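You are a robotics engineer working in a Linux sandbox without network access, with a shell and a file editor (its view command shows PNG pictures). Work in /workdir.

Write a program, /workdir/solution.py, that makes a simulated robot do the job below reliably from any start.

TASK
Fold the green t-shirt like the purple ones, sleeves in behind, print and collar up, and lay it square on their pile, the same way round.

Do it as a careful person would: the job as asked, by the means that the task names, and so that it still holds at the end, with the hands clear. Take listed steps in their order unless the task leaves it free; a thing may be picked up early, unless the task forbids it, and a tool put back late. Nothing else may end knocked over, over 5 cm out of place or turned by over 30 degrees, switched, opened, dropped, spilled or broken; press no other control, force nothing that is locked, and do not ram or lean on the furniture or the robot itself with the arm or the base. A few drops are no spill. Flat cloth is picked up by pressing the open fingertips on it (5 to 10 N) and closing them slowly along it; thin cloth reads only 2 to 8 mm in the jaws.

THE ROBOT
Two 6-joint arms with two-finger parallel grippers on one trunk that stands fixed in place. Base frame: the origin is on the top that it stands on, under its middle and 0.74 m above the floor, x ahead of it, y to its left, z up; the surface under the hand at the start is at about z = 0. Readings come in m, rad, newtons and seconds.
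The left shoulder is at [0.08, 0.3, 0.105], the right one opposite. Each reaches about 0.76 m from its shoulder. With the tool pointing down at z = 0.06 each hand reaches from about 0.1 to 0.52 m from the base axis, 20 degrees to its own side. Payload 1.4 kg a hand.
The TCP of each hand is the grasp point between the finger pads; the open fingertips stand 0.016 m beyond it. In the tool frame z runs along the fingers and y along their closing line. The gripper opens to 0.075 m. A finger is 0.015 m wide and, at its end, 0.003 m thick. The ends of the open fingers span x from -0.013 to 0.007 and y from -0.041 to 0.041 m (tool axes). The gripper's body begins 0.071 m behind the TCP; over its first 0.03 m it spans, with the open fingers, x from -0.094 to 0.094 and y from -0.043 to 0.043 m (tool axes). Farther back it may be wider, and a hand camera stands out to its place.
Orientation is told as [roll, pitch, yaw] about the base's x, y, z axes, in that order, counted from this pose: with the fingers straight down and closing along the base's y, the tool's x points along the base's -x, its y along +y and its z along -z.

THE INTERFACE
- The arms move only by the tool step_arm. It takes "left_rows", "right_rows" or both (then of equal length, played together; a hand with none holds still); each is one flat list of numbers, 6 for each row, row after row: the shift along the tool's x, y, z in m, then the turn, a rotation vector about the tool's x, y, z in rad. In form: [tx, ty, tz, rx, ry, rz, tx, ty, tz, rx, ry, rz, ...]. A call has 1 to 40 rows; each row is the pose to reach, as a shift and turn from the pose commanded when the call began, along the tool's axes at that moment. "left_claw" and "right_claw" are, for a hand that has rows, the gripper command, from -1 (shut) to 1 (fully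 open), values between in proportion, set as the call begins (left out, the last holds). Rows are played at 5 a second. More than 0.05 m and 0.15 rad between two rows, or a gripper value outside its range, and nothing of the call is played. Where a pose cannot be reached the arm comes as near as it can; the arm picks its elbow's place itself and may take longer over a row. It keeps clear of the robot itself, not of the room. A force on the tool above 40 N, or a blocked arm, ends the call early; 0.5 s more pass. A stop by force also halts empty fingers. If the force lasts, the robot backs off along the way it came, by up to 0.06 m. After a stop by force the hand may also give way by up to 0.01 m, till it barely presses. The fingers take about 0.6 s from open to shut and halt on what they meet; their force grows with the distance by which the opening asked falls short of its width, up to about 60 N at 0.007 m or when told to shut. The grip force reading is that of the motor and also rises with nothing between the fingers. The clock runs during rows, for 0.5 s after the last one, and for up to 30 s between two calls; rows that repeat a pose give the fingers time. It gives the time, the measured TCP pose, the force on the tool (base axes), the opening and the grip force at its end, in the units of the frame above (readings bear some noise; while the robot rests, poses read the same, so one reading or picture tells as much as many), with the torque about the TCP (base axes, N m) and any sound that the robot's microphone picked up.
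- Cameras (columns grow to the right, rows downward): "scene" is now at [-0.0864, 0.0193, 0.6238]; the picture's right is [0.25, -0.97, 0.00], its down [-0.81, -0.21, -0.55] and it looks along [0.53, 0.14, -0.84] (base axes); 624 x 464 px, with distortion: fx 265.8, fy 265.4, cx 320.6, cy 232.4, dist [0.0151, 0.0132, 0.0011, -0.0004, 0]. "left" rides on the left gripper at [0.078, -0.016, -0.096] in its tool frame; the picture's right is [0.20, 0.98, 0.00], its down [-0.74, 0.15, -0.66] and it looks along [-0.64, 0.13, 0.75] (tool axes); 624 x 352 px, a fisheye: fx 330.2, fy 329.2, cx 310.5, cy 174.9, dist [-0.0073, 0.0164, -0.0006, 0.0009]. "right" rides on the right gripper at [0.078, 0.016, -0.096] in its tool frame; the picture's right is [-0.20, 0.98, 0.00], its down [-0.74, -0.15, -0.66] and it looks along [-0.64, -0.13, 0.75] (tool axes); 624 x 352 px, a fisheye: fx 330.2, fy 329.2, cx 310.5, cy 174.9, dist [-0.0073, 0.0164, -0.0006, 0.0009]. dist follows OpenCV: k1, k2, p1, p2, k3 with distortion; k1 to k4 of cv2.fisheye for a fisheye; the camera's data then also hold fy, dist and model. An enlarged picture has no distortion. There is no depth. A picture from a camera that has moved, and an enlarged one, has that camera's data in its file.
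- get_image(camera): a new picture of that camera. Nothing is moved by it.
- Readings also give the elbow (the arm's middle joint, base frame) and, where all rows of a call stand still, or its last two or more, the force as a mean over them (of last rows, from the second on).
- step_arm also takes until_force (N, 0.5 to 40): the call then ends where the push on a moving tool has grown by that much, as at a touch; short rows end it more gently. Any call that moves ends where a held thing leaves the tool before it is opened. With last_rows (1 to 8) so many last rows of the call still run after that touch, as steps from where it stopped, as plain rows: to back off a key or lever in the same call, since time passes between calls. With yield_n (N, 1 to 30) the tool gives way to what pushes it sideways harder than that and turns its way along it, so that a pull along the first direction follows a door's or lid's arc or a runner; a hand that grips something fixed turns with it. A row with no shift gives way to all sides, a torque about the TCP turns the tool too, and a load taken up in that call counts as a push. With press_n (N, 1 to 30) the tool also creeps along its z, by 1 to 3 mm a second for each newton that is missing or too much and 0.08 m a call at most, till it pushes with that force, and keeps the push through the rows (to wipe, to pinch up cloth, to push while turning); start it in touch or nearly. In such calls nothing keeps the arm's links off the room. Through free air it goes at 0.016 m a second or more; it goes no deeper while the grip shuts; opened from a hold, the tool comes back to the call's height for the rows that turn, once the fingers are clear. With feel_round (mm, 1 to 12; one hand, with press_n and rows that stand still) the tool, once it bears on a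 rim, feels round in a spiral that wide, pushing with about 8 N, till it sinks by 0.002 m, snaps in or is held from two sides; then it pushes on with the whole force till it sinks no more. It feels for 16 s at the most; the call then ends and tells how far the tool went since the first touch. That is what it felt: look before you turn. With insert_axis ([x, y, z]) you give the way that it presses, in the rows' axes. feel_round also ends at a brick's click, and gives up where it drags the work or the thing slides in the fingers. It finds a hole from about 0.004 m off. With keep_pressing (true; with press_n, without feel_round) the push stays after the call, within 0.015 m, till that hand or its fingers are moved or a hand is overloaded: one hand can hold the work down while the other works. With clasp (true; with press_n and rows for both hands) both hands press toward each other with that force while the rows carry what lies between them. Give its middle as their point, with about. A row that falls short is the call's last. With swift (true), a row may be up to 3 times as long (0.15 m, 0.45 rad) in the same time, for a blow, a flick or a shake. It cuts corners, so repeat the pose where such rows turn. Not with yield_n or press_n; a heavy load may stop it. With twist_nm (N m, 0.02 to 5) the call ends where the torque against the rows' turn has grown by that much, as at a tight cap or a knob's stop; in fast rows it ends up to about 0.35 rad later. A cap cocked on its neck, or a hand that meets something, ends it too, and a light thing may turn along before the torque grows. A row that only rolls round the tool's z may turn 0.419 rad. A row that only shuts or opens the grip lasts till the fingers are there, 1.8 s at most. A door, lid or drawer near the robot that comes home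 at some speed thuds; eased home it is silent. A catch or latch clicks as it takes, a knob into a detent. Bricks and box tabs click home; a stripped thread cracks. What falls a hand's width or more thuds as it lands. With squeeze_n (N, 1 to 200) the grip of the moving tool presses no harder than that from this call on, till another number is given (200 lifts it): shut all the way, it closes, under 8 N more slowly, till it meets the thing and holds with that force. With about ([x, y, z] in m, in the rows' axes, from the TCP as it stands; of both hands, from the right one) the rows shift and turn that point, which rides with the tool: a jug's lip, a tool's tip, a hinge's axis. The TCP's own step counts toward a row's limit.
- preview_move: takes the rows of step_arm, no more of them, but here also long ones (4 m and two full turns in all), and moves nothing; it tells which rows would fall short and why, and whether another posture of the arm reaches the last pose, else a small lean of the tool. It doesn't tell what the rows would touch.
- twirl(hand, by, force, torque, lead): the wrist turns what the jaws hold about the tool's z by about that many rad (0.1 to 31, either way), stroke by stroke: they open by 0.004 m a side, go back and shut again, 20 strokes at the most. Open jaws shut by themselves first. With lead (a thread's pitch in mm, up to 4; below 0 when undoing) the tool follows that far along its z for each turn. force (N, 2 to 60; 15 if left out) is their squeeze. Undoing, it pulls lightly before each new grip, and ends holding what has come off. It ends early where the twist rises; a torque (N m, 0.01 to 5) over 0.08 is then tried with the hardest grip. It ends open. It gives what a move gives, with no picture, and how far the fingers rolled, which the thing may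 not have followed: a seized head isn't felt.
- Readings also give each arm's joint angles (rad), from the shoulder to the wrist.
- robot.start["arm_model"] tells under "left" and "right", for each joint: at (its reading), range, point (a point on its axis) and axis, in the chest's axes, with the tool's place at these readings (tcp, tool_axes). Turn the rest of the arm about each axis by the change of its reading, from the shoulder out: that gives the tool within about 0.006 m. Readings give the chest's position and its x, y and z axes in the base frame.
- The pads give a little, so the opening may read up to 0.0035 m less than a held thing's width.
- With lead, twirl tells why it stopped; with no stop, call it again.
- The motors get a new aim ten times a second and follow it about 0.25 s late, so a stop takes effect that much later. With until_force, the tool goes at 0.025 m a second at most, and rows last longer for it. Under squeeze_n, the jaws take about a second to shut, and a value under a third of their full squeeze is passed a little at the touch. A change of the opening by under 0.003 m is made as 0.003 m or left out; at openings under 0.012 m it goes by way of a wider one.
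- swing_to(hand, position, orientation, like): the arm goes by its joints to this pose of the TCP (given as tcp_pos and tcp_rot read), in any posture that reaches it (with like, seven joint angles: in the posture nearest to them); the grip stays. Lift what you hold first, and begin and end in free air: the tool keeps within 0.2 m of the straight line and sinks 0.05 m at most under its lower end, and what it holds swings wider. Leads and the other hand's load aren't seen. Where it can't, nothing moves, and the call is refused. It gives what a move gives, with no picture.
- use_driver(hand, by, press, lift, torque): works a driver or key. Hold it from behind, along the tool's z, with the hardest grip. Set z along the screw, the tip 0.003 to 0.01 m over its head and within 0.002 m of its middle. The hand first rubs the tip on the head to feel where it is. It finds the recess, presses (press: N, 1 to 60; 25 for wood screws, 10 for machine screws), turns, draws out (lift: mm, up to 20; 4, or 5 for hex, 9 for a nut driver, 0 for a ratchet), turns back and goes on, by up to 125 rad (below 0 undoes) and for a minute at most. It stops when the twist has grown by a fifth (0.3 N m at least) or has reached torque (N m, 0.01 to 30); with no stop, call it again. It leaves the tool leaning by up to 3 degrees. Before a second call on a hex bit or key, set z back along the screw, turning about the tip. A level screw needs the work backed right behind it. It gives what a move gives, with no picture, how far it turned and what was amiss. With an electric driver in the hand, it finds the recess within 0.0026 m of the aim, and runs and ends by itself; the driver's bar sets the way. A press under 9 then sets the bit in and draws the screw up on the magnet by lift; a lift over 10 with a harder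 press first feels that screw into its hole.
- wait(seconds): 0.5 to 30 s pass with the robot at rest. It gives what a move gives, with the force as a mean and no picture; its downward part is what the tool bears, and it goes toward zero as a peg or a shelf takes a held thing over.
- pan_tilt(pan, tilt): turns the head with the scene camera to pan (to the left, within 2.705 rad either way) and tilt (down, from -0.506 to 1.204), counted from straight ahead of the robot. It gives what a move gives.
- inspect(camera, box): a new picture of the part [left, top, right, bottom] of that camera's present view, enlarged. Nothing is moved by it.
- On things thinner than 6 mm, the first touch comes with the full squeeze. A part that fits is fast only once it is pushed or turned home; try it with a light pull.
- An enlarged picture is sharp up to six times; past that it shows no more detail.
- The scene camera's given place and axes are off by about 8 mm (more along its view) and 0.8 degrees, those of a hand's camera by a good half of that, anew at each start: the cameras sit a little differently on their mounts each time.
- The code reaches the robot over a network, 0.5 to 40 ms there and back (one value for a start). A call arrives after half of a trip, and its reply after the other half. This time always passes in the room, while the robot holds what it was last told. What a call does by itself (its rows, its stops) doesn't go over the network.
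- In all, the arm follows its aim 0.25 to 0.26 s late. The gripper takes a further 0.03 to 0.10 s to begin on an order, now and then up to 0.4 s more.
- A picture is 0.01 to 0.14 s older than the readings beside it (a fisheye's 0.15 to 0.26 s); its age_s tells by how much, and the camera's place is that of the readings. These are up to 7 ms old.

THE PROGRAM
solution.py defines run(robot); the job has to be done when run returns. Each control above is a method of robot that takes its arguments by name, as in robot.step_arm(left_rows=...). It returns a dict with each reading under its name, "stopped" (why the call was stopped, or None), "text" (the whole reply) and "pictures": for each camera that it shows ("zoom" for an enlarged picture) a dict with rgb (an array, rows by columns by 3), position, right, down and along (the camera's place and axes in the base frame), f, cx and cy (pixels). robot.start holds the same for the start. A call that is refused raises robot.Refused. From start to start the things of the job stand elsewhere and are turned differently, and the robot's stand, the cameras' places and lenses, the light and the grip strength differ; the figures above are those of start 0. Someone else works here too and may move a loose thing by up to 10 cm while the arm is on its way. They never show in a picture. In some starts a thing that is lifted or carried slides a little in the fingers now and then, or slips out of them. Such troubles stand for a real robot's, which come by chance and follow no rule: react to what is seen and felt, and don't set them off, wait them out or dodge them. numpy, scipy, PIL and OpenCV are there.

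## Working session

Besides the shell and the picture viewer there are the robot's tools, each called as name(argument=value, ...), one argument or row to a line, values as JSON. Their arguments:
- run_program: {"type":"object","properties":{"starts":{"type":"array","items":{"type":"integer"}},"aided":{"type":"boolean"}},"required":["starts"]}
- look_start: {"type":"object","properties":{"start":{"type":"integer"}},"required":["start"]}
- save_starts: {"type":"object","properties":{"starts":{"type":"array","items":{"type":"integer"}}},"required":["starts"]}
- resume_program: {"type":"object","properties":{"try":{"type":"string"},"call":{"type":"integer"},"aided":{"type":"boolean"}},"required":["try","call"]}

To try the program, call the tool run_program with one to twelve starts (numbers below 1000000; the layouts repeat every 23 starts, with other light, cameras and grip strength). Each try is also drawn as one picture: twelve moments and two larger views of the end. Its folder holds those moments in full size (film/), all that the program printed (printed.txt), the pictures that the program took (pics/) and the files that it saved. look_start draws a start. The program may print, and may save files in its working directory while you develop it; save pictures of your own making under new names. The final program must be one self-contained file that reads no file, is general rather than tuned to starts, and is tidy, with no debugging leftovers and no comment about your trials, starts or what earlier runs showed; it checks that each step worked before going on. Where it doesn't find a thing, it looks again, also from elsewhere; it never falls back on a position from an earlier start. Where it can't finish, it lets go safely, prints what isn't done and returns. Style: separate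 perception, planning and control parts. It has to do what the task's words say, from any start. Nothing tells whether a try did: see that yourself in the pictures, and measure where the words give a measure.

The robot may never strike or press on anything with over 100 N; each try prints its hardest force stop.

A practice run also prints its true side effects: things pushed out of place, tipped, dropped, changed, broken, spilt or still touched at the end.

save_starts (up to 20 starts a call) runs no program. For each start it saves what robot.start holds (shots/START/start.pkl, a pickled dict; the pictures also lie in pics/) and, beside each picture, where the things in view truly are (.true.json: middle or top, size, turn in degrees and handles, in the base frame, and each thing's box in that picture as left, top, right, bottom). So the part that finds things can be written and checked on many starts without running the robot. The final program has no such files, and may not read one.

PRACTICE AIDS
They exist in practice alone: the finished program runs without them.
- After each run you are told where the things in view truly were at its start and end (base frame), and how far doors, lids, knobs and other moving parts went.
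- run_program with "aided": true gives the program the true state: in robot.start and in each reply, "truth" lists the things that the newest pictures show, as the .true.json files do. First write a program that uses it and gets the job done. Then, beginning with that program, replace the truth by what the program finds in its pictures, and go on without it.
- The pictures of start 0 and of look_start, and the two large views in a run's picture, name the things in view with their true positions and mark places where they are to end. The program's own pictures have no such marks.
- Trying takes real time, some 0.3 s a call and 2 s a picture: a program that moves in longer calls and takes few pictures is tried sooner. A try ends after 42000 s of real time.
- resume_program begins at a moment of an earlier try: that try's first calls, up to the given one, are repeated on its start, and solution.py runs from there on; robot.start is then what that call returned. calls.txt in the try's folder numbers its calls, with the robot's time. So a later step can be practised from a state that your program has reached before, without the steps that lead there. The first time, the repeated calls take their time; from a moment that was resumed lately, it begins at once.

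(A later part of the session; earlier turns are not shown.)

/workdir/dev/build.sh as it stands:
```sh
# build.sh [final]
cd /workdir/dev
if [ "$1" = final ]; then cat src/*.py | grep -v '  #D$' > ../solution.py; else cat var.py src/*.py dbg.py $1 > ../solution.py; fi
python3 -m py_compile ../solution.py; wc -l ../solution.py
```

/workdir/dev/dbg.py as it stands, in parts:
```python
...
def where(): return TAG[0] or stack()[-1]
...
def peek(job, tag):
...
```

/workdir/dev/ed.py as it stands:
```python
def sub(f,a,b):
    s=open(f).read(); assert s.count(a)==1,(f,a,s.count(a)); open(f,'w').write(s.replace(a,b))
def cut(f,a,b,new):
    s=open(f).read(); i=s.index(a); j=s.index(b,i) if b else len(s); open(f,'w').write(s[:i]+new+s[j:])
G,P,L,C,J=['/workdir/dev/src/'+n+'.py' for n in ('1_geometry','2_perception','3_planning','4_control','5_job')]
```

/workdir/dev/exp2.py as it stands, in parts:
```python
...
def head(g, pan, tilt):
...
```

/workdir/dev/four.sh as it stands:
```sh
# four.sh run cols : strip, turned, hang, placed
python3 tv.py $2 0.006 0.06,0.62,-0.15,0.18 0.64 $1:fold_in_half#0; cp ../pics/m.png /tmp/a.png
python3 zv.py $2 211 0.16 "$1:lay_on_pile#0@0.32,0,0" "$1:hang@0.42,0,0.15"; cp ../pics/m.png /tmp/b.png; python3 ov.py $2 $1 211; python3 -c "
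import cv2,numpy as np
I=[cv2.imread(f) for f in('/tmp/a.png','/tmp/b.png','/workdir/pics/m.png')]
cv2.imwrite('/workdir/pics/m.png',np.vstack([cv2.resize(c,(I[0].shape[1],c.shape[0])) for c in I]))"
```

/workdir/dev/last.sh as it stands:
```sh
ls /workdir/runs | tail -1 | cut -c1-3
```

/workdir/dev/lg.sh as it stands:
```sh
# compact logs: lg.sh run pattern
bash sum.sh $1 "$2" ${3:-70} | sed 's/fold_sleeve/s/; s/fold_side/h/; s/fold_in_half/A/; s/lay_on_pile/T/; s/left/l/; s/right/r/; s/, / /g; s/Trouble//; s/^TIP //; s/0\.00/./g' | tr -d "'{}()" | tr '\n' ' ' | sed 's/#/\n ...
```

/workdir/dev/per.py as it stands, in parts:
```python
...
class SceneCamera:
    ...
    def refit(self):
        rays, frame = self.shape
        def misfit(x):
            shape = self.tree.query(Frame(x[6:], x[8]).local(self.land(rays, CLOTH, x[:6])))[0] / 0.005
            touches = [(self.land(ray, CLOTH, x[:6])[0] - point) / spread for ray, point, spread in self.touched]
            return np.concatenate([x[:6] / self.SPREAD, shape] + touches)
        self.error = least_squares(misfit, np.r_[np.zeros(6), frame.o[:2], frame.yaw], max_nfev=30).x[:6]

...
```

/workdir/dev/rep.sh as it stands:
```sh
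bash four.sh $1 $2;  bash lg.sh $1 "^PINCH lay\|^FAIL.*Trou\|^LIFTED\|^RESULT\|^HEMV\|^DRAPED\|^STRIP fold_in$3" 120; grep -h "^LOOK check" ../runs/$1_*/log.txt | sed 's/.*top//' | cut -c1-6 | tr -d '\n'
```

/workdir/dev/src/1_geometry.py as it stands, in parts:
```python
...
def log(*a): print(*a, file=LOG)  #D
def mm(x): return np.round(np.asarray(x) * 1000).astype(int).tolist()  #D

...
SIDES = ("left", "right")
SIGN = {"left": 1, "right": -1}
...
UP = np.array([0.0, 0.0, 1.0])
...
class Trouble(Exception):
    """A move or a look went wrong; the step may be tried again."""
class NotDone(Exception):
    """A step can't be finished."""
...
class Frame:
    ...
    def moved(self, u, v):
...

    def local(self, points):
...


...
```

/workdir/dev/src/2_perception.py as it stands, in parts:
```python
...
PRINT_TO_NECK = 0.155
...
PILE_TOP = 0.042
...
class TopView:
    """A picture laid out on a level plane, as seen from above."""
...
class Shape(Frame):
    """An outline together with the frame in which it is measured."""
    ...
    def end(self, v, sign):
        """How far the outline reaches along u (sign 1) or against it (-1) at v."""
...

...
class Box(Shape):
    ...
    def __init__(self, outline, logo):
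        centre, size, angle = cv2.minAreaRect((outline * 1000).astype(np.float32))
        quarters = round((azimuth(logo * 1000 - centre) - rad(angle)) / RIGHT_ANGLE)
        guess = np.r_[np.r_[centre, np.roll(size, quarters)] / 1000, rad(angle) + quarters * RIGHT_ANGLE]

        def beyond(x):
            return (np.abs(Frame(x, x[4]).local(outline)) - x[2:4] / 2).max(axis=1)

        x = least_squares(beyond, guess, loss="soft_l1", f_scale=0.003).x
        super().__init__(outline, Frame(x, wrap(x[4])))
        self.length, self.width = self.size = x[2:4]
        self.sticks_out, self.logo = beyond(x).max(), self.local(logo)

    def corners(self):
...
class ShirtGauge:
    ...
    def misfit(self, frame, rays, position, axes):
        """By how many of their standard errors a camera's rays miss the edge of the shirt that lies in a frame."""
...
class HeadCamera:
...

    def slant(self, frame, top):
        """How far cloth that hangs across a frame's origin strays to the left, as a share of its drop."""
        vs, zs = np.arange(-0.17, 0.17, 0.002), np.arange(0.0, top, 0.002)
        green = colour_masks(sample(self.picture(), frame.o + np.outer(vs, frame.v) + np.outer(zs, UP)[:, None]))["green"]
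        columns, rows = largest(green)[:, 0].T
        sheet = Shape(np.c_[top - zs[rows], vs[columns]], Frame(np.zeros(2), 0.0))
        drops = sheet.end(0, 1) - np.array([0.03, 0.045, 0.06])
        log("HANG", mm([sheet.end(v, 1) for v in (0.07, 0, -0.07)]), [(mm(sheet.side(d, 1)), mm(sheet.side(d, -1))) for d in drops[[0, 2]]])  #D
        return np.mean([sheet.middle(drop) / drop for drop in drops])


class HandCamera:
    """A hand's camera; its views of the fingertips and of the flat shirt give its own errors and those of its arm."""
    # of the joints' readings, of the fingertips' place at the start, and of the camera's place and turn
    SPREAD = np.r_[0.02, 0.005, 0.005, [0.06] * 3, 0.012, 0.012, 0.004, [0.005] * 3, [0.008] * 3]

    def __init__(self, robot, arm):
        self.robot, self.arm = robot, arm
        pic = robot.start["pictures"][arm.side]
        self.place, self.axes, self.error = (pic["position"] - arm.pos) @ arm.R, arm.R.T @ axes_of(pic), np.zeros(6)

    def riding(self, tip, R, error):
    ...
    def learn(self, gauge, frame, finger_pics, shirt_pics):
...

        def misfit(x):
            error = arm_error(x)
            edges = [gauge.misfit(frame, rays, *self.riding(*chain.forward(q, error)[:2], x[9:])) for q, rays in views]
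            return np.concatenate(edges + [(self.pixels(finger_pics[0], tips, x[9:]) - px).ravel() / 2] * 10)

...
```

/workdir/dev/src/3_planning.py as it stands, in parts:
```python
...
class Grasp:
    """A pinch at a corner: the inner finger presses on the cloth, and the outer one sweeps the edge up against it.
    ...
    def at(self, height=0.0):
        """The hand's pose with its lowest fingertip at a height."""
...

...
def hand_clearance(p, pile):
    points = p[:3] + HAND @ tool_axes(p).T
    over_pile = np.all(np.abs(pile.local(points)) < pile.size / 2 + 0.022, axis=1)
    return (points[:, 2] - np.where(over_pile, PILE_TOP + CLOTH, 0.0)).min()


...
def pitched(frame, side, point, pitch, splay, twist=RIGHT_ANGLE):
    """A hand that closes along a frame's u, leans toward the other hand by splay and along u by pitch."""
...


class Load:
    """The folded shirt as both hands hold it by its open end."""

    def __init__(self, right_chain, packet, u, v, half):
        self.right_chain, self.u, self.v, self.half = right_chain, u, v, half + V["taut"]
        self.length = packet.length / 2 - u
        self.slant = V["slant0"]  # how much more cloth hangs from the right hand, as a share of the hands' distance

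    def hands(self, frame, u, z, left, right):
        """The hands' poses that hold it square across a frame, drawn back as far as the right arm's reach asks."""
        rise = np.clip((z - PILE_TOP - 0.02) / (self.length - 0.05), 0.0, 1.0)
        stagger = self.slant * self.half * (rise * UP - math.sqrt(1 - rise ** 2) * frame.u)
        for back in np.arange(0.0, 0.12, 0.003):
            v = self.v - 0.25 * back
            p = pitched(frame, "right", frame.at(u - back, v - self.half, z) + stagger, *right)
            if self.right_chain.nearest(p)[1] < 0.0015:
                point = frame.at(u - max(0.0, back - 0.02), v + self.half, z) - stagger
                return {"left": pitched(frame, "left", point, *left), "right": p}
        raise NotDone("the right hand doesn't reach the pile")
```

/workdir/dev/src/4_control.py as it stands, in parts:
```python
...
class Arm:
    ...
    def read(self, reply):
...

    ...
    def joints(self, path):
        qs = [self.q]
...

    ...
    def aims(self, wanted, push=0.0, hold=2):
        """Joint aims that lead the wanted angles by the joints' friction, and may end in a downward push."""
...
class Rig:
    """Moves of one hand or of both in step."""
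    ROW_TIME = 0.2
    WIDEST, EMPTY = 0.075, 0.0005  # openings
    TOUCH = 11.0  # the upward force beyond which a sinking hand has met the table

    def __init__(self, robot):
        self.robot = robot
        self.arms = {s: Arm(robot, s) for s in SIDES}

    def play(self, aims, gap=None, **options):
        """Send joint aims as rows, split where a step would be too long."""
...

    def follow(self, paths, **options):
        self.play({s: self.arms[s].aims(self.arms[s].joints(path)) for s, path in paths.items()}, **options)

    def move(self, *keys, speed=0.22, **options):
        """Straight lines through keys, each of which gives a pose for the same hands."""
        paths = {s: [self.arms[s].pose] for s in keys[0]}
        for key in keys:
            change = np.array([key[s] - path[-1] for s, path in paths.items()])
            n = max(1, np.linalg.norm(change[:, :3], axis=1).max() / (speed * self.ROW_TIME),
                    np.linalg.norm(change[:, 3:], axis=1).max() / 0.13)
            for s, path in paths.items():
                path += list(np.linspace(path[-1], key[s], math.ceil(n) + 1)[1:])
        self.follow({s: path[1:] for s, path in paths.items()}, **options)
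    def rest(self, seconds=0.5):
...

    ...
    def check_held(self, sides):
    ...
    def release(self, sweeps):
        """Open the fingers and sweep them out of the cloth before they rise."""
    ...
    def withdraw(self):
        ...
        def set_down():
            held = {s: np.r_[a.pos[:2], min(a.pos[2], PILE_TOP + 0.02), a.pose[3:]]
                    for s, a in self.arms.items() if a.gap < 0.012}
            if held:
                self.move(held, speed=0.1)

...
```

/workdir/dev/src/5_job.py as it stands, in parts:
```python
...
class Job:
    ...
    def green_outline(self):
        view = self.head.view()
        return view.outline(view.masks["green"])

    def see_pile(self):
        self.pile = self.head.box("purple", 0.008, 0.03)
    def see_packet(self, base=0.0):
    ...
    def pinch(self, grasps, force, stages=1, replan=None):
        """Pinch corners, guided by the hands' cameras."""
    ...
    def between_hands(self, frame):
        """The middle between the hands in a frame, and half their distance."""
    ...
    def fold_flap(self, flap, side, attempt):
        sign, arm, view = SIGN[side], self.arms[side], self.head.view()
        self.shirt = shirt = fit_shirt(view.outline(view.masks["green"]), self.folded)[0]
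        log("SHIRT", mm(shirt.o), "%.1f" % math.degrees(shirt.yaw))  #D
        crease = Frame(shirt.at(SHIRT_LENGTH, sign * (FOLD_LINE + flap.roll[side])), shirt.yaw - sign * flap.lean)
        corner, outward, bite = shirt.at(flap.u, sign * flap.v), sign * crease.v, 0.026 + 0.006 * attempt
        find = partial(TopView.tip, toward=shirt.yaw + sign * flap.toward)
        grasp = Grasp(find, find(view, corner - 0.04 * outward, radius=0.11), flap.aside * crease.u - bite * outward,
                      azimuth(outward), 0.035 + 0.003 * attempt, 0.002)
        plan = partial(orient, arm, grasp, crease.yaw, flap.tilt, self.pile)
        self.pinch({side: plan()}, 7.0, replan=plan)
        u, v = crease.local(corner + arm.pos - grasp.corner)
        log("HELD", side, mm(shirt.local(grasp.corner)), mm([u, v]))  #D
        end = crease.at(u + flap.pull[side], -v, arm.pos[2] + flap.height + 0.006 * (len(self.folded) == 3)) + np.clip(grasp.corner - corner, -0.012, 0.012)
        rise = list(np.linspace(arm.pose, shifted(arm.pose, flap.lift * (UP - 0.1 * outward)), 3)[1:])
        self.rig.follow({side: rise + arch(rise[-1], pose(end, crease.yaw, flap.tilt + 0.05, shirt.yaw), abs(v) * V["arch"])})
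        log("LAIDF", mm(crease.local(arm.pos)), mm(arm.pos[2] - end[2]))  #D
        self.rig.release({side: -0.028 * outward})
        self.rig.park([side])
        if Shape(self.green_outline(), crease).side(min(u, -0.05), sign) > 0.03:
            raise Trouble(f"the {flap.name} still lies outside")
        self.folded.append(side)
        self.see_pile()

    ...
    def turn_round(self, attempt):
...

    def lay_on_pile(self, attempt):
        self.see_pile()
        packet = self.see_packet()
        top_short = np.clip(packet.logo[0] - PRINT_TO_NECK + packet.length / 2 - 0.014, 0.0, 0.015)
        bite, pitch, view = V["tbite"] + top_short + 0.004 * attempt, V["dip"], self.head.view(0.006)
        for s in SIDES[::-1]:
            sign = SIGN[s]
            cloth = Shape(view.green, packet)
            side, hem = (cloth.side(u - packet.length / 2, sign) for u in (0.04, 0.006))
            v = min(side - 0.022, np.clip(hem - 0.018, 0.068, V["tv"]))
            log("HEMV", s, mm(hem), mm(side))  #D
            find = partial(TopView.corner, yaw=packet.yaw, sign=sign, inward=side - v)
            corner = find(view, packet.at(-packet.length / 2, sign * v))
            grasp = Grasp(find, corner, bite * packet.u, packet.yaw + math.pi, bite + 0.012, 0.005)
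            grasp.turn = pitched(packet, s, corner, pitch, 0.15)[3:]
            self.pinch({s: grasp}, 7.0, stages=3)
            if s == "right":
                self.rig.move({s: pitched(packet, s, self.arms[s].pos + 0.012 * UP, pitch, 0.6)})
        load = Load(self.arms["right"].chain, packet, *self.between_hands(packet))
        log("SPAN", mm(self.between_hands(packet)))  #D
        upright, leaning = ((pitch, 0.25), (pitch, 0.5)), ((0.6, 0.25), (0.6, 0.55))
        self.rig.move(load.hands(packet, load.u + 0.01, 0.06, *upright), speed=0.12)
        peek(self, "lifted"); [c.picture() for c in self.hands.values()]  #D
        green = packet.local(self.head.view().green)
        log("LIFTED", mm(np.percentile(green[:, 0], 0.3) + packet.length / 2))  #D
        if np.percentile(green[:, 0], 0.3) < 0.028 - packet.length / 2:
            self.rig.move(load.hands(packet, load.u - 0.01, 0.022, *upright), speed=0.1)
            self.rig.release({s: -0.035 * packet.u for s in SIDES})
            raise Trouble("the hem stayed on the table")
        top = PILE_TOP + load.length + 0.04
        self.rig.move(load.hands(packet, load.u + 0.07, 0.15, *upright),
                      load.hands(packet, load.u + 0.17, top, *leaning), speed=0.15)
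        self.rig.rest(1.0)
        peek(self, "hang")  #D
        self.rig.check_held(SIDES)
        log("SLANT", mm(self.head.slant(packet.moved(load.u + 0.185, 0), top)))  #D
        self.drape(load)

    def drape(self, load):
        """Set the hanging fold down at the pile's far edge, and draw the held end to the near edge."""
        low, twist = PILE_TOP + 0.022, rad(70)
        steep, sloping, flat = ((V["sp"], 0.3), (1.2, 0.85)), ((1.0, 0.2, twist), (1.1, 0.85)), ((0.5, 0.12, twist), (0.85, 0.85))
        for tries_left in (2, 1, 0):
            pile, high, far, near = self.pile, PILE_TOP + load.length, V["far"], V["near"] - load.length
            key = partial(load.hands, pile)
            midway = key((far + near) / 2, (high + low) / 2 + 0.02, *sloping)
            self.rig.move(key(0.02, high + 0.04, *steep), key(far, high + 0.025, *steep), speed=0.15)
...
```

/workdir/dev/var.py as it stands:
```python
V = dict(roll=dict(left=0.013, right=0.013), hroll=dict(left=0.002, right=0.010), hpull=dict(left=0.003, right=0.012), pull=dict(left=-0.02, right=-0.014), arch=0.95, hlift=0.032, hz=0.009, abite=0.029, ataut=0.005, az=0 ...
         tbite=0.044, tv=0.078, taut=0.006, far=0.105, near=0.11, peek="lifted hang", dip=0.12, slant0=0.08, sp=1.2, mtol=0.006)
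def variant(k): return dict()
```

View /workdir/pics/m.png

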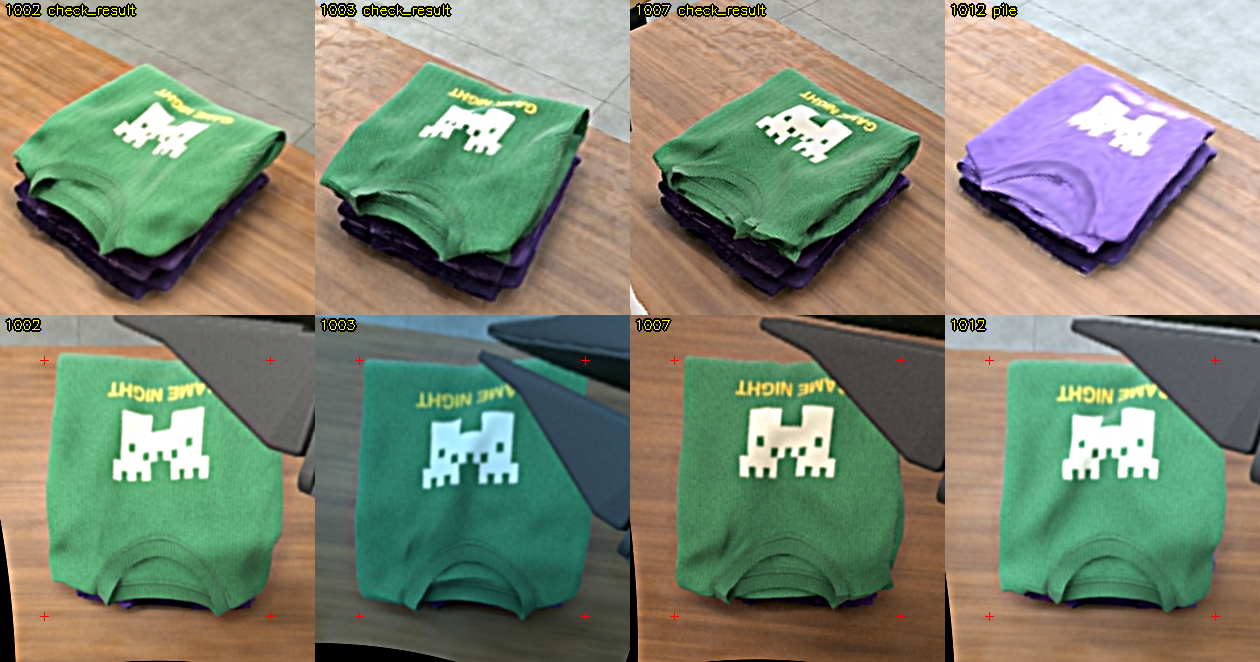

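```bash
cd /workdir/dev; python3 - <<'E'
from ed import *
sub(J,"flap.lift * (UP","flap.lift[side] * (UP")
s=open('var.py').read().replace("hlift=0.032","hlift=dict(left=0.015, right=0.038)").replace("short=0.025","short=0.033").replace("hroll=dict(left=0.002, right=0.010)","hroll=dict(left=0.001, right=0.014)").replace('peek="lifted hang"','peek="hang"'); open('var.py','w').write(s)
sub(C,'''    def follow(self, paths, **options):
        self.play({s: self.arms[s].aims(self.arms[s].joints(path)) for s, path in paths.items()}, **options)
''','''    def follow(self, paths, **options):
        """Take the hands along paths, and see that those which carry cloth arrive."""
        self.play({s: self.arms[s].aims(self.arms[s].joints(path)) for s, path in paths.items()}, **options)
        for _ in range(4):
            late = [s for s, path in paths.items()
                    if self.arms[s].gap < self.SHUT and np.linalg.norm(self.arms[s].pos - path[-1][:3]) > 0.025]
            if not late:
                return
            log("LATE", late)  #D
            self.play({s: [self.arms[s].sent] * 3 for s in late})
        raise Trouble("a hand is held back")
''')
sub(C,"WIDEST, EMPTY = 0.075, 0.0005","WIDEST, SHUT, EMPTY = 0.075, 0.012, 0.0005")
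sub(C,"if a.gap < 0.012}","if a.gap < self.SHUT}")
cut(P,"\n    def slant(self, frame, top):","\n\nclass HandCamera","")
cut(J,"    def lay_on_pile(","    def drape(",'''    def lay_on_pile(self, attempt):
        packet = self.see_packet()
        if attempt and np.linalg.norm(packet.o - self.pile.o) < 0.1:
            return
        if np.abs(packet.size - self.pile.size).max() > 0.05:
            raise NotDone("the shirt has come unfolded")
        if attempt:
            self.turn_round(attempt)
            packet = self.see_packet()
        self.see_pile()
        self.take_packet(packet, attempt)
        load = Load(self.arms["right"].chain, packet, *self.between_hands(packet))
        log("SPAN", mm(self.between_hands(packet)))  #D
        self.hoist(packet, load)
        self.drape(load)

    def take_packet(self, packet, attempt):
        """Pinch shoulder and hem together at both corners of the packet's open end."""
        top_short = np.clip(packet.logo[0] - PRINT_TO_NECK + packet.length / 2 - 0.014, 0.0, 0.012)
        bite, view = V["tbite"] + max(top_short, 0.006 * attempt), self.head.view(0.006)
        cloth = Shape(view.green, packet)
        for s in SIDES[::-1]:
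            sign = SIGN[s]
            side, hem = (cloth.side(u - packet.length / 2, sign) for u in (0.04, 0.006))
            v = min(side - 0.022, np.clip(hem - 0.018, 0.068, V["tv"])) - 0.004 * attempt
            log("HEMV", s, mm(hem), mm(side))  #D
            find = partial(TopView.corner, yaw=packet.yaw, sign=sign, inward=side - v)
            corner = find(view, packet.at(-packet.length / 2, sign * v))
            grasp = Grasp(find, corner, bite * packet.u, packet.yaw + math.pi, bite + 0.012, 0.005)
            grasp.turn = pitched(packet, s, corner, Load.PITCH, 0.15)[3:]
            self.pinch({s: grasp}, 7.0, stages=3)
            if s == "right":
                self.rig.move({s: pitched(packet, s, self.arms[s].pos + 0.012 * UP, Load.PITCH, 0.6)})

    def hoist(self, packet, load):
        """Lift the open end a little, see that all is well, and then lift it till the packet hangs."""
        upright, leaning = ((load.PITCH, 0.25), (load.PITCH, 0.5)), ((0.6, 0.25), (0.6, 0.55))
        key = partial(load.hands, packet.moved(load.u, 0))
        self.rig.move(key(0.01, 0.06, *upright), speed=0.12)
        view = self.head.view()
        log("LIFTED", mm(np.percentile(packet.local(view.green)[:, 0], 0.3) + packet.length / 2))  #D
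        hem_missed = np.percentile(packet.local(view.green)[:, 0], 0.3) < 0.028 - packet.length / 2
        pile_moved = np.sum(self.pile.beyond(view.xy[view.masks["purple"]]) > 0.055) * view.cell ** 2 > 0.001
        log("PILEOUT", mm(np.percentile(self.pile.beyond(view.xy[view.masks["purple"]]), 98)))  #D
        if hem_missed or pile_moved:
            self.rig.move(key(-0.01, 0.022, *upright), speed=0.1)
            self.rig.release({s: -0.035 * packet.u for s in SIDES})
            raise Trouble("the hem stayed on the table" if hem_missed else "the pile was moved")
        self.rig.move(key(0.07, 0.15, *upright), key(0.17, PILE_TOP + load.length + 0.04, *leaning), speed=0.15)
        self.rig.rest(1.0)
        peek(self, "hang")  #D
        self.rig.check_held(SIDES)

''')
sub(J,'''        view = self.head.view()
        log("LIFTED", mm(np.percentile(packet.local(view.green)[:, 0], 0.3) + packet.length / 2))  #D
        hem_missed = np.percentile(packet.local(view.green)[:, 0], 0.3) < 0.028 - packet.length / 2
        pile_moved = np.sum(self.pile.beyond(view.xy[view.masks["purple"]]) > 0.055)''','''        green, view = self.head.view().green, self.head.view(0.03)
        log("LIFTED", mm(np.percentile(packet.local(green)[:, 0], 0.3) + packet.length / 2))  #D
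        hem_missed = np.percentile(packet.local(green)[:, 0], 0.3) < 0.028 - packet.length / 2
        pile_moved = np.sum(self.pile.beyond(view.xy[view.masks["purple"]]) > 0.03)''')
sub(L,'''by its open end."""
''','''by its open end."""
    PITCH = 0.12  # of the fingers as they take it
''')
sub(P,'''        self.sticks_out, self.logo = beyond(x).max(), self.local(logo)
''','''        self.sticks_out, self.logo = self.beyond(outline).max(), self.local(logo)

    def beyond(self, points):
        return (np.abs(self.local(points)) - self.size / 2).max(axis=1)
''')
sub(P,'''        def beyond(x):
            return''','''        def misfit(x):
            return''')
sub(P,"least_squares(beyond,","least_squares(misfit,")
sub(L,'''    over_pile = np.all(np.abs(pile.local(points)) < pile.size / 2 + 0.022, axis=1)
    return (points[:, 2] - np.where(over_pile,''','''    return (points[:, 2] - np.where(pile.beyond(points) < 0.022,''')
E
bash build.sh; python3 -c "print([(k,k%23) for k in range(1013,1022)])"
```

```text
1206 ../solution.py
[(1013, 1), (1014, 2), (1015, 3), (1016, 4), (1017, 5), (1018, 6), (1019, 7), (1020, 8), (1021, 9)]
```

run_program(
  starts=[1009,1013,1015,1016,1018,1019],
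  aided=true,
)

```text
start 1009: the program ran to its end; ended at 105 s after 93 calls; force stops 0; side effects: night tee is still touched; picture: runs/049_start1009/film.png
truly, at the start (base frame, m): green t-shirt middle [0.31, 0.035, 0.002], its own corners (two of the hem, then the upper outer ends) [[0.59, 0.184, 0.002], [0.545, -0.178, 0.003], [0.15, -0.221, 0.003], [0.218, 0.323, 0.003]], the middle of its top edge [0.088, 0.063, 0.002], 100% lying open; folded purple t-shirt middle [0.431, 0.41, 0.031], turned 80.0 degrees; folded purple t-shirt middle [0.424, 0.405, 0.01], turned 77.0 degrees
truly, at the end (base frame, m): green t-shirt middle [0.319, 0.03, 0.004], its own corners (two of the hem, then the upper outer ends) [[0.532, 0.042, 0.018], [0.527, -0.053, 0.023], [0.172, -0.21, 0.005], [0.231, 0.313, 0.002]], the middle of its top edge [0.101, 0.053, 0.002], 91% lying open; folded purple t-shirt middle [0.431, 0.41, 0.031], turned 80.0 degrees; folded purple t-shirt middle [0.424, 0.405, 0.01], turned 77.0 degrees
ERR TypeError("'float' object is not subscriptable")

start 1013: the program ran to its end; ended at 109 s after 93 calls; force stops 0; side effects: night tee is still touched; picture: runs/049_start1013/film.png
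truly, at the start (base frame, m): green t-shirt middle [0.33, 0.027, 0.002], its own corners (two of the hem, then the upper outer ends) [[0.588, 0.212, 0.002], [0.591, -0.153, 0.003], [0.205, -0.248, 0.003], [0.201, 0.301, 0.003]], the middle of its top edge [0.106, 0.025, 0.002], 100% lying open; folded purple t-shirt middle [0.408, 0.405, 0.031], turned 99.0 degrees; folded purple t-shirt middle [0.403, 0.398, 0.01], turned 96.0 degrees
truly, at the end (base frame, m): green t-shirt middle [0.343, 0.011, 0.004], its own corners (two of the hem, then the upper outer ends) [[0.552, 0.051, 0.013], [0.555, -0.015, 0.028], [0.233, -0.239, 0.004], [0.214, 0.276, 0.002]], the middle of its top edge [0.127, -0.001, 0.002], 87% lying open; folded purple t-shirt middle [0.408, 0.405, 0.031], turned 99.0 degrees; folded purple t-shirt middle [0.403, 0.398, 0.01], turned 96.0 degrees
ERR TypeError("'float' object is not subscriptable")

start 1015: the program ran to its end; ended at 107 s after 93 calls; force stops 0; side effects: night tee is still touched; picture: runs/049_start1015/film.png
truly, at the start (base frame, m): green t-shirt middle [0.299, 0.016, 0.002], its own corners (two of the hem, then the upper outer ends) [[0.581, 0.161, 0.002], [0.531, -0.2, 0.003], [0.136, -0.238, 0.003], [0.211, 0.306, 0.003]], the middle of its top edge [0.077, 0.047, 0.002], 100% lying open; folded purple t-shirt middle [0.432, 0.361, 0.031], turned 83.0 degrees; folded purple t-shirt middle [0.425, 0.356, 0.01], turned 80.0 degrees
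truly, at the end (base frame, m): green t-shirt middle [0.305, 0.002, 0.004], its own corners (two of the hem, then the upper outer ends) [[0.52, 0.013, 0.011], [0.505, -0.076, 0.017], [0.15, -0.227, 0.005], [0.22, 0.289, 0.002]], the middle of its top edge [0.089, 0.03, 0.002], 90% lying open; folded purple t-shirt middle [0.432, 0.361, 0.031], turned 83.0 degrees; folded purple t-shirt middle [0.425, 0.356, 0.01], turned 80.0 degrees
ERR TypeError("'float' object is not subscriptable")

start 1016: the program ran to its end; ended at 109 s after 95 calls; force stops 0; side effects: night tee is still touched; picture: runs/049_start1016/film.png
truly, at the start (base frame, m): green t-shirt middle [0.305, -0.035, 0.002], its own corners (two of the hem, then the upper outer ends) [[0.567, 0.145, 0.002], [0.563, -0.219, 0.003], [0.176, -0.308, 0.003], [0.181, 0.241, 0.003]], the middle of its top edge [0.081, -0.033, 0.002], 100% lying open; folded purple t-shirt middle [0.379, 0.356, 0.031], turned 83.0 degrees; folded purple t-shirt middle [0.372, 0.35, 0.01], turned 80.0 degrees
truly, at the end (base frame, m): green t-shirt middle [0.323, -0.041, 0.004], its own corners (two of the hem, then the upper outer ends) [[0.529, -0.013, 0.015], [0.536, -0.081, 0.016], [0.207, -0.29, 0.007], [0.203, 0.232, 0.002]], the middle of its top edge [0.105, -0.042, 0.002], 88% lying open; folded purple t-shirt middle [0.379, 0.356, 0.031], turned 83.0 degrees; folded purple t-shirt middle [0.372, 0.35, 0.01], turned 80.0 degrees
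ERR TypeError("'float' object is not subscriptable")

start 1018: the program ran to its end; ended at 110 s after 99 calls; force stops 0; side effects: night tee is still touched; picture: runs/049_start1018/film.png
truly, at the start (base frame, m): green t-shirt middle [0.306, 0.006, 0.002], its own corners (two of the hem, then the upper outer ends) [[0.588, 0.153, 0.002], [0.539, -0.209, 0.003], [0.143, -0.249, 0.003], [0.216, 0.296, 0.003]], the middle of its top edge [0.084, 0.036, 0.002], 100% lying open; folded purple t-shirt middle [0.489, 0.35, 0.031], turned 86.0 degrees; folded purple t-shirt middle [0.483, 0.344, 0.01], turned 84.0 degrees
truly, at the end (base frame, m): green t-shirt middle [0.316, -0.006, 0.004], its own corners (two of the hem, then the upper outer ends) [[0.532, 0.001, 0.009], [0.522, -0.079, 0.021], [0.156, -0.235, 0.004], [0.236, 0.28, 0.002]], the middle of its top edge [0.101, 0.023, 0.002], 89% lying open; folded purple t-shirt middle [0.489, 0.35, 0.031], turned 86.0 degrees; folded purple t-shirt middle [0.483, 0.344, 0.01], turned 84.0 degrees
ERR TypeError("'float' object is not subscriptable")

start 1019: the program ran to its end; ended at 106 s after 93 calls; force stops 0; side effects: night tee is still touched; picture: runs/049_start1019/film.png
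truly, at the start (base frame, m): green t-shirt middle [0.304, 0.017, 0.002], its own corners (two of the hem, then the upper outer ends) [[0.573, 0.187, 0.002], [0.555, -0.177, 0.003], [0.164, -0.251, 0.003], [0.191, 0.298, 0.003]], the middle of its top edge [0.081, 0.028, 0.002], 100% lying open; folded purple t-shirt middle [0.362, 0.417, 0.031], turned 87.0 degrees; folded purple t-shirt middle [0.356, 0.411, 0.01], turned 84.0 degrees
truly, at the end (base frame, m): green t-shirt middle [0.32, 0.009, 0.004], its own corners (two of the hem, then the upper outer ends) [[0.535, 0.048, 0.01], [0.538, -0.045, 0.015], [0.189, -0.236, 0.005], [0.209, 0.287, 0.002]], the middle of its top edge [0.101, 0.016, 0.002], 91% lying open; folded purple t-shirt middle [0.362, 0.417, 0.031], turned 87.0 degrees; folded purple t-shirt middle [0.356, 0.411, 0.01], turned 84.0 degrees
ERR TypeError("'float' object is not subscriptable")
```

```bash
cd /workdir/dev; R=$(bash last.sh); bash rep.sh $R 6 "\|^LATE\|^PILEOUT"
```

```text
#1009 
#1013 
#1015 
#1016 
#1018 
#1019 Traceback (most recent call last):
  File "/workdir/dev/tv.py", line 22, in <module>
    cv2.imwrite('/workdir/pics/m.png',np.vstack([np.hstack(ims[i:i+cols]) for i in range(0,len(ims),cols)]))
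                                      ~~~~~~~~~^^^^^^^^^^^^^^^^^^^^^^^^^^^^^^^^^^^^^^^^^^^^^^^^^^^^^^^^^^^^
    return _nx.concatenate(arrs, 0, dtype=dtype, casting=casting)
           ~~~~~~~~~~~~~~~^^^^^^^^^^^^^^^^^^^^^^^^^^^^^^^^^^^^^^^
ValueError: need at least one array to concatenate
```

View /workdir/pics/m.png

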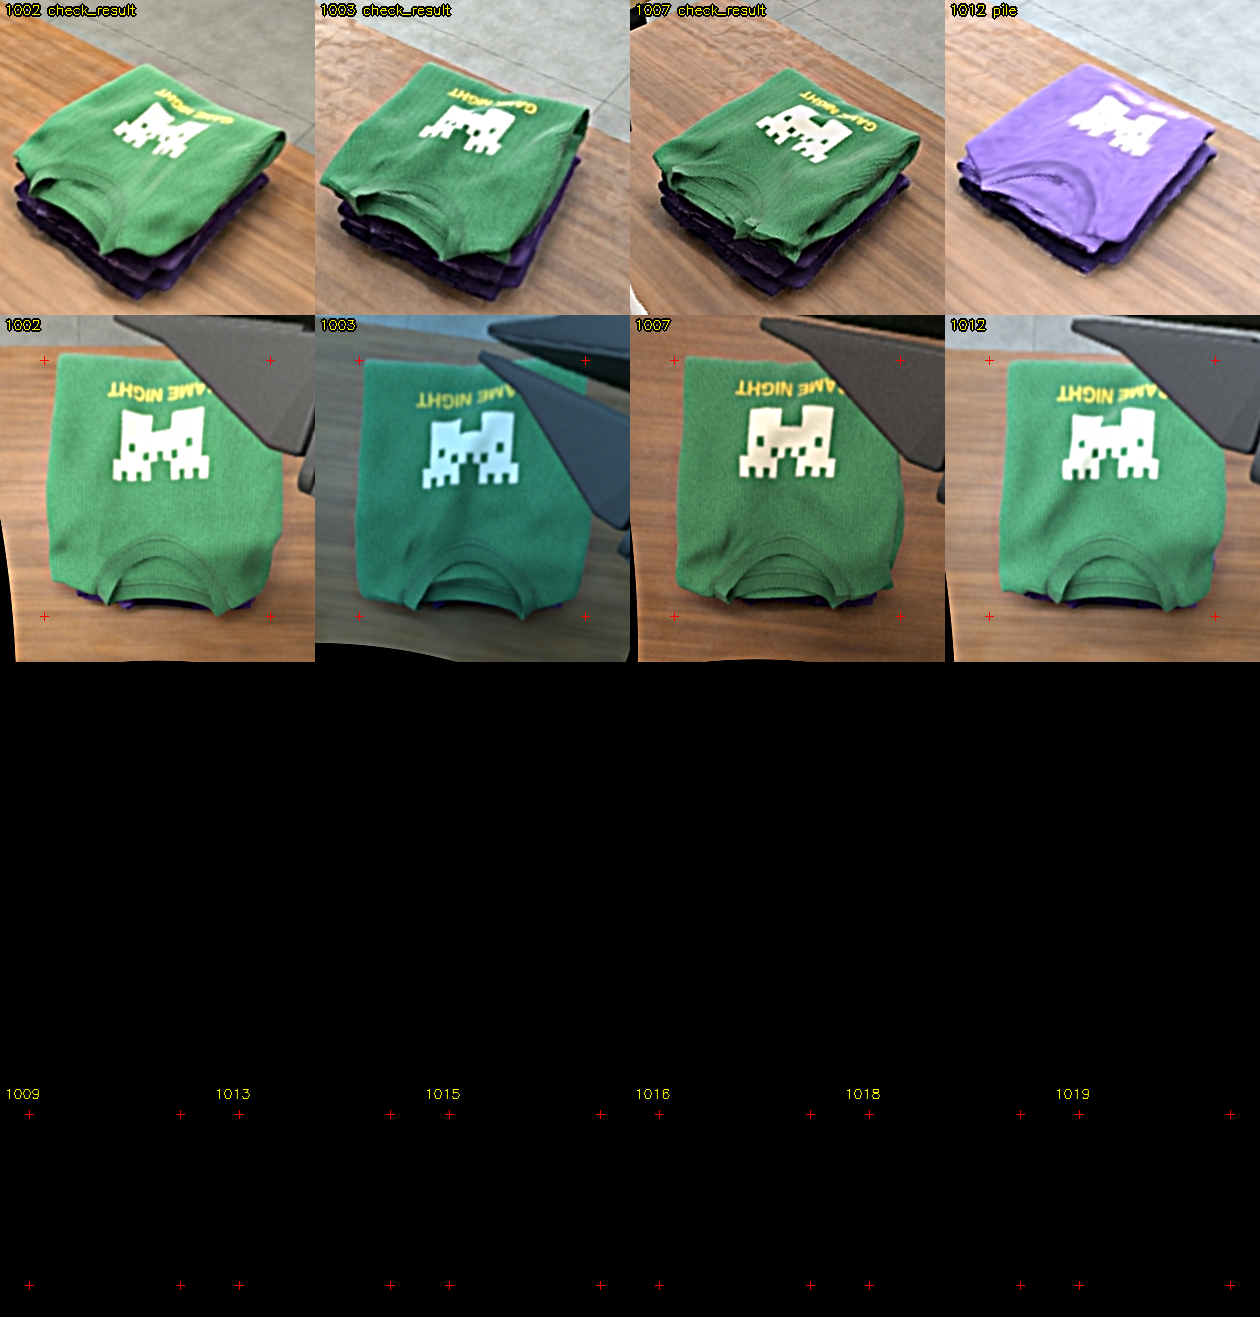

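```bash
cd /workdir/dev && ls && cat var.py && cat build.sh && wc -l src/* && cat src/3_planning.py
```

```text
build.sh
cal.py
cal2.py
cal3.py
cal4.py
cal5.py
callno.py
cchk.py
cdata.pkl
cdata.py
cfit.npy
cfit.py
cfit2.py
coll.py
ctl.py
dbg.py
dr.py
dry.py
e10.py
e11.py
e12.py
e13.py
e14.py
e8.py
e9.py
ed.py
exp2.py
expl.py
f1.py
f2.py
f3.py
f4.py
f5.py
f6.py
fake.py
four.sh
hs.py
job.py
kin.py
kin0.py
last.sh
lg.sh
mm.py
mont.py
old
ov.py
paths.py
per.py
per0.py
pv.py
reach.py
reg.py
rep.sh
res.py
sim.py
sl.py
src
st.py
sum.sh
t1.py
t2.py
tv.py
two.sh
var.py
vs.py
wb.py
wm.py
wt.py
x1.py
x2.py
zv.py
V = dict(roll=dict(left=0.013, right=0.013), hroll=dict(left=0.001, right=0.014), hpull=dict(left=0.003, right=0.012), pull=dict(left=-0.02, right=-0.014), arch=0.95, hlift=dict(left=0.015, right=0.038), hz=0.009, abite=0.029, ataut=0.005, az=0.105, short=0.033, past=0.01, bsweep=0.025,
         tbite=0.044, tv=0.078, taut=0.006, far=0.105, near=0.11, peek="hang", dip=0.12, slant0=0.08, sp=1.2, mtol=0.006)
def variant(k): return dict()
# build.sh [final]
cd /workdir/dev
if [ "$1" = final ]; then cat src/*.py | grep -v '  #D$' > ../solution.py; else cat var.py src/*.py dbg.py $1 > ../solution.py; fi
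python3 -m py_compile ../solution.py; wc -l ../solution.py
  169 src/1_geometry.py
  373 src/2_perception.py
  123 src/3_planning.py
  195 src/4_control.py
  305 src/5_job.py
 1165 total
# ---------------------------------------------------------------------------------------------------- planning

PARK = {"left": pose([0.30, 0.50, 0.16], 0.7, 0.25, 0.7), "right": pose([0.33, -0.38, 0.12], -0.25, 0.2, -0.25)}
HAND = np.array([(x, sign * y, z) for x, y, z in ((0.094, 0.03, -0.09), (0, 0.043, -0.071), (-0.094, 0.043, -0.071))
                 for sign in (1, -1)]) - TIP  # the corners of the hand's body, from the fingertips

# A flap is folded over a crease that meets the hem at FOLD_LINE and leans outward from there. It is pinched a little
# aside of its corner, which lies at (u, v) and points toward an angle, and it is let go at a height above the table.
Flap = namedtuple("Flap", "name lean u v toward aside tilt lift roll pull height")
FLAPS = (Flap("hem corner", rad(15), 0.478, 0.177, rad(45), -0.011, 0.25, V["hlift"], V["hroll"], V["hpull"], V["hz"]),
         Flap("sleeve", 0.0, 0.106, 0.275, rad(104), 0.004, -0.05, 0.0, V["roll"], V["pull"], 0.008))


def viewpoints(shirt, side):
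    """Poses of very different turns from which a hand's camera sees the flat shirt's edge."""
    sign = SIGN[side]
    return [pose(shirt.at(u, sign * v, z), shirt.yaw + sign * rad(yaw), tilt, shirt.yaw + sign * rad(toward))
            for u, v, z, yaw, tilt, toward in ((0.13, 0.3, 0.16, -45, 0.1, -45), (0.11, -0.02, 0.1, 10, 0.0, 0),
                                               (0.13, 0.08, 0.08, -90, 0.15, -60), (0.21, 0.15, 0.2, -90, 0.3, 90),
                                               (0.39, 0.07, 0.08, -150, 0.3, -30), (0.31, 0.2, 0.24, -90, 0.5, 0))]


class Grasp:
    """A pinch at a corner: the inner finger presses on the cloth, and the outer one sweeps the edge up against it.

    find(view, near) gives the corner's place; the inner finger stands inset from that, and the outer one a span
    farther toward the azimuth out.
    """

    def __init__(self, find, corner, inset, out, span, thickness):
        self.find, self.corner, self.inset = find, corner, inset
        self.out, self.span, self.thickness = out, span, thickness
        self.direction, self.turn = unit(out), np.zeros(3)

    def at(self, height=0.0):
        """The hand's pose with its lowest fingertip at a height."""
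        p = np.r_[self.corner + self.inset + self.direction * self.span / 2, self.turn]
        return shifted(p, (height + tip_drop(tool_axes(p), self.span)) * UP)

    def miss(self, point):
        """How far a point is off the grasp; across the closing line that matters less."""
        return np.linalg.norm(Frame(self.at(), azimuth(self.direction)).local(point) * [1.0, 0.45])


def hand_clearance(p, pile):
    points = p[:3] + HAND @ tool_axes(p).T
    return (points[:, 2] - np.where(pile.beyond(points) < 0.022, PILE_TOP + CLOTH, 0.0)).min()


def orient(arm, grasp, near_yaw, near_tilt, pile, least_tilt=-0.64):
    """Give a grasp the turn of the hand, nearest to a wished one, with which the arm gets there with room to spare."""
    chain, outward = arm.chain, unit(arm.chain.bearing(grasp.corner))
    square = near_yaw + wrap(2 * (grasp.out + RIGHT_ANGLE - near_yaw)) / 2
    options = product(np.arange(-4, 5) * 0.13, np.arange(least_tilt, 0.85, 0.08), (0.018, 0.008, 0.0))
    for skew, tilt, room in sorted(options, key=lambda o: 2 * abs(o[0]) + abs(o[1] - near_tilt) - 5 * math.sqrt(o[2])):
        yaw, grasp.direction = square + skew, unit(grasp.out + skew)
        outer_finger_lower = rot(0.06 * np.cross(UP, grasp.direction))
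        grasp.turn = to_pose(grasp.corner, outer_finger_lower @ tool_axes(pose(grasp.corner, yaw, tilt, yaw)), yaw)[3:]
        if hand_clearance(grasp.at(), pile) < 0.008:
            continue
        q, _, turned = chain.nearest(shifted(grasp.at(), 0.008 * outward))
        if turned > 0.02 or q[2] < chain.LEAST_ELBOW + 0.1:
            continue
        way = [chain.nearest(shifted(grasp.at(h), -room * unit(0.0)), q)[0] for h in (0.07, 0.03, 0.0)]
        if arm.reaches([*np.linspace(arm.sent, way[0], 4)[1:-1], *way, arm.pushing(way[-1], 6)]):
            log("orient", arm.side, mm(grasp.at()[:3]), "yaw %.0f skew %.2f tilt %.2f" % (math.degrees(yaw), skew, tilt))  #D
            return grasp
    raise Trouble(f"the {arm.side} hand doesn't reach the cloth")


def arch(start, end, height, soft=0.012):
    """Poses that carry an edge over a fold line and set it down straight."""
    t = np.linspace(0, math.pi, 2 * max(6, int(30 * np.linalg.norm((end - start)[:3]))) + 1)[1:]
    c, s = np.cos(t), np.abs(np.sin(t))
    pointed = (np.abs(c) ** 1.4 + s ** 1.4) ** (-1 / 1.4)
    over = np.outer((1 - pointed * c) / 2, (end - start)[:3] + soft * UP) + np.outer((height - soft / 2) * pointed * s, UP)
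    points = np.vstack([start[:3] + over, np.linspace(end[:3] + soft * UP, end[:3], 4)])
    return list(np.c_[points, np.linspace(start[3:], end[3:], len(points) + 1)[1:]])


def turning(p, centre, to, angle):
    """Poses that turn a hand about an upright axis while that axis moves to another place."""
    n = max(1, math.ceil(abs(angle) / 0.11), math.ceil(np.linalg.norm(to - centre) / 0.01))
    path = []
    for t in np.arange(1, n + 1) / n:
        R = rot(angle * t * UP)
        path.append(np.r_[centre + (to - centre) * t + R @ (p[:3] - centre), p[3] + angle * t, R[:2, :2] @ p[4:]])
    return path


def mirrored(frame, half, u, z, twist, tilt, inward):
    """Both hands across a frame, each the mirror image of the other: twisted and leaning toward the middle."""
    return {s: pose(frame.at(u, sign * half, z), frame.yaw - sign * twist, tilt, frame.yaw - sign * inward)
            for s, sign in SIGN.items()}


def pitched(frame, side, point, pitch, splay, twist=RIGHT_ANGLE):
    """A hand that closes along a frame's u, leans toward the other hand by splay and along u by pitch."""
    yaw = frame.yaw - SIGN[side] * twist
    return to_pose(point, rot(-pitch * frame.v) @ tool_axes(pose(point, yaw, splay, yaw)), yaw)


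class Load:
    """The folded shirt as both hands hold it by its open end."""
    PITCH = 0.12  # of the fingers as they take it

    def __init__(self, right_chain, packet, u, v, half):
        self.right_chain, self.u, self.v, self.half = right_chain, u, v, half + V["taut"]
        self.length = packet.length / 2 - u
        self.slant = V["slant0"]  # how much more cloth hangs from the right hand, as a share of the hands' distance

    def hands(self, frame, u, z, left, right):
        """The hands' poses that hold it square across a frame, drawn back as far as the right arm's reach asks."""
        rise = np.clip((z - PILE_TOP - 0.02) / (self.length - 0.05), 0.0, 1.0)
        stagger = self.slant * self.half * (rise * UP - math.sqrt(1 - rise ** 2) * frame.u)
        for back in np.arange(0.0, 0.12, 0.003):
            v = self.v - 0.25 * back
            p = pitched(frame, "right", frame.at(u - back, v - self.half, z) + stagger, *right)
            if self.right_chain.nearest(p)[1] < 0.0015:
                point = frame.at(u - max(0.0, back - 0.02), v + self.half, z) - stagger
                return {"left": pitched(frame, "left", point, *left), "right": p}
        raise NotDone("the right hand doesn't reach the pile")
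```

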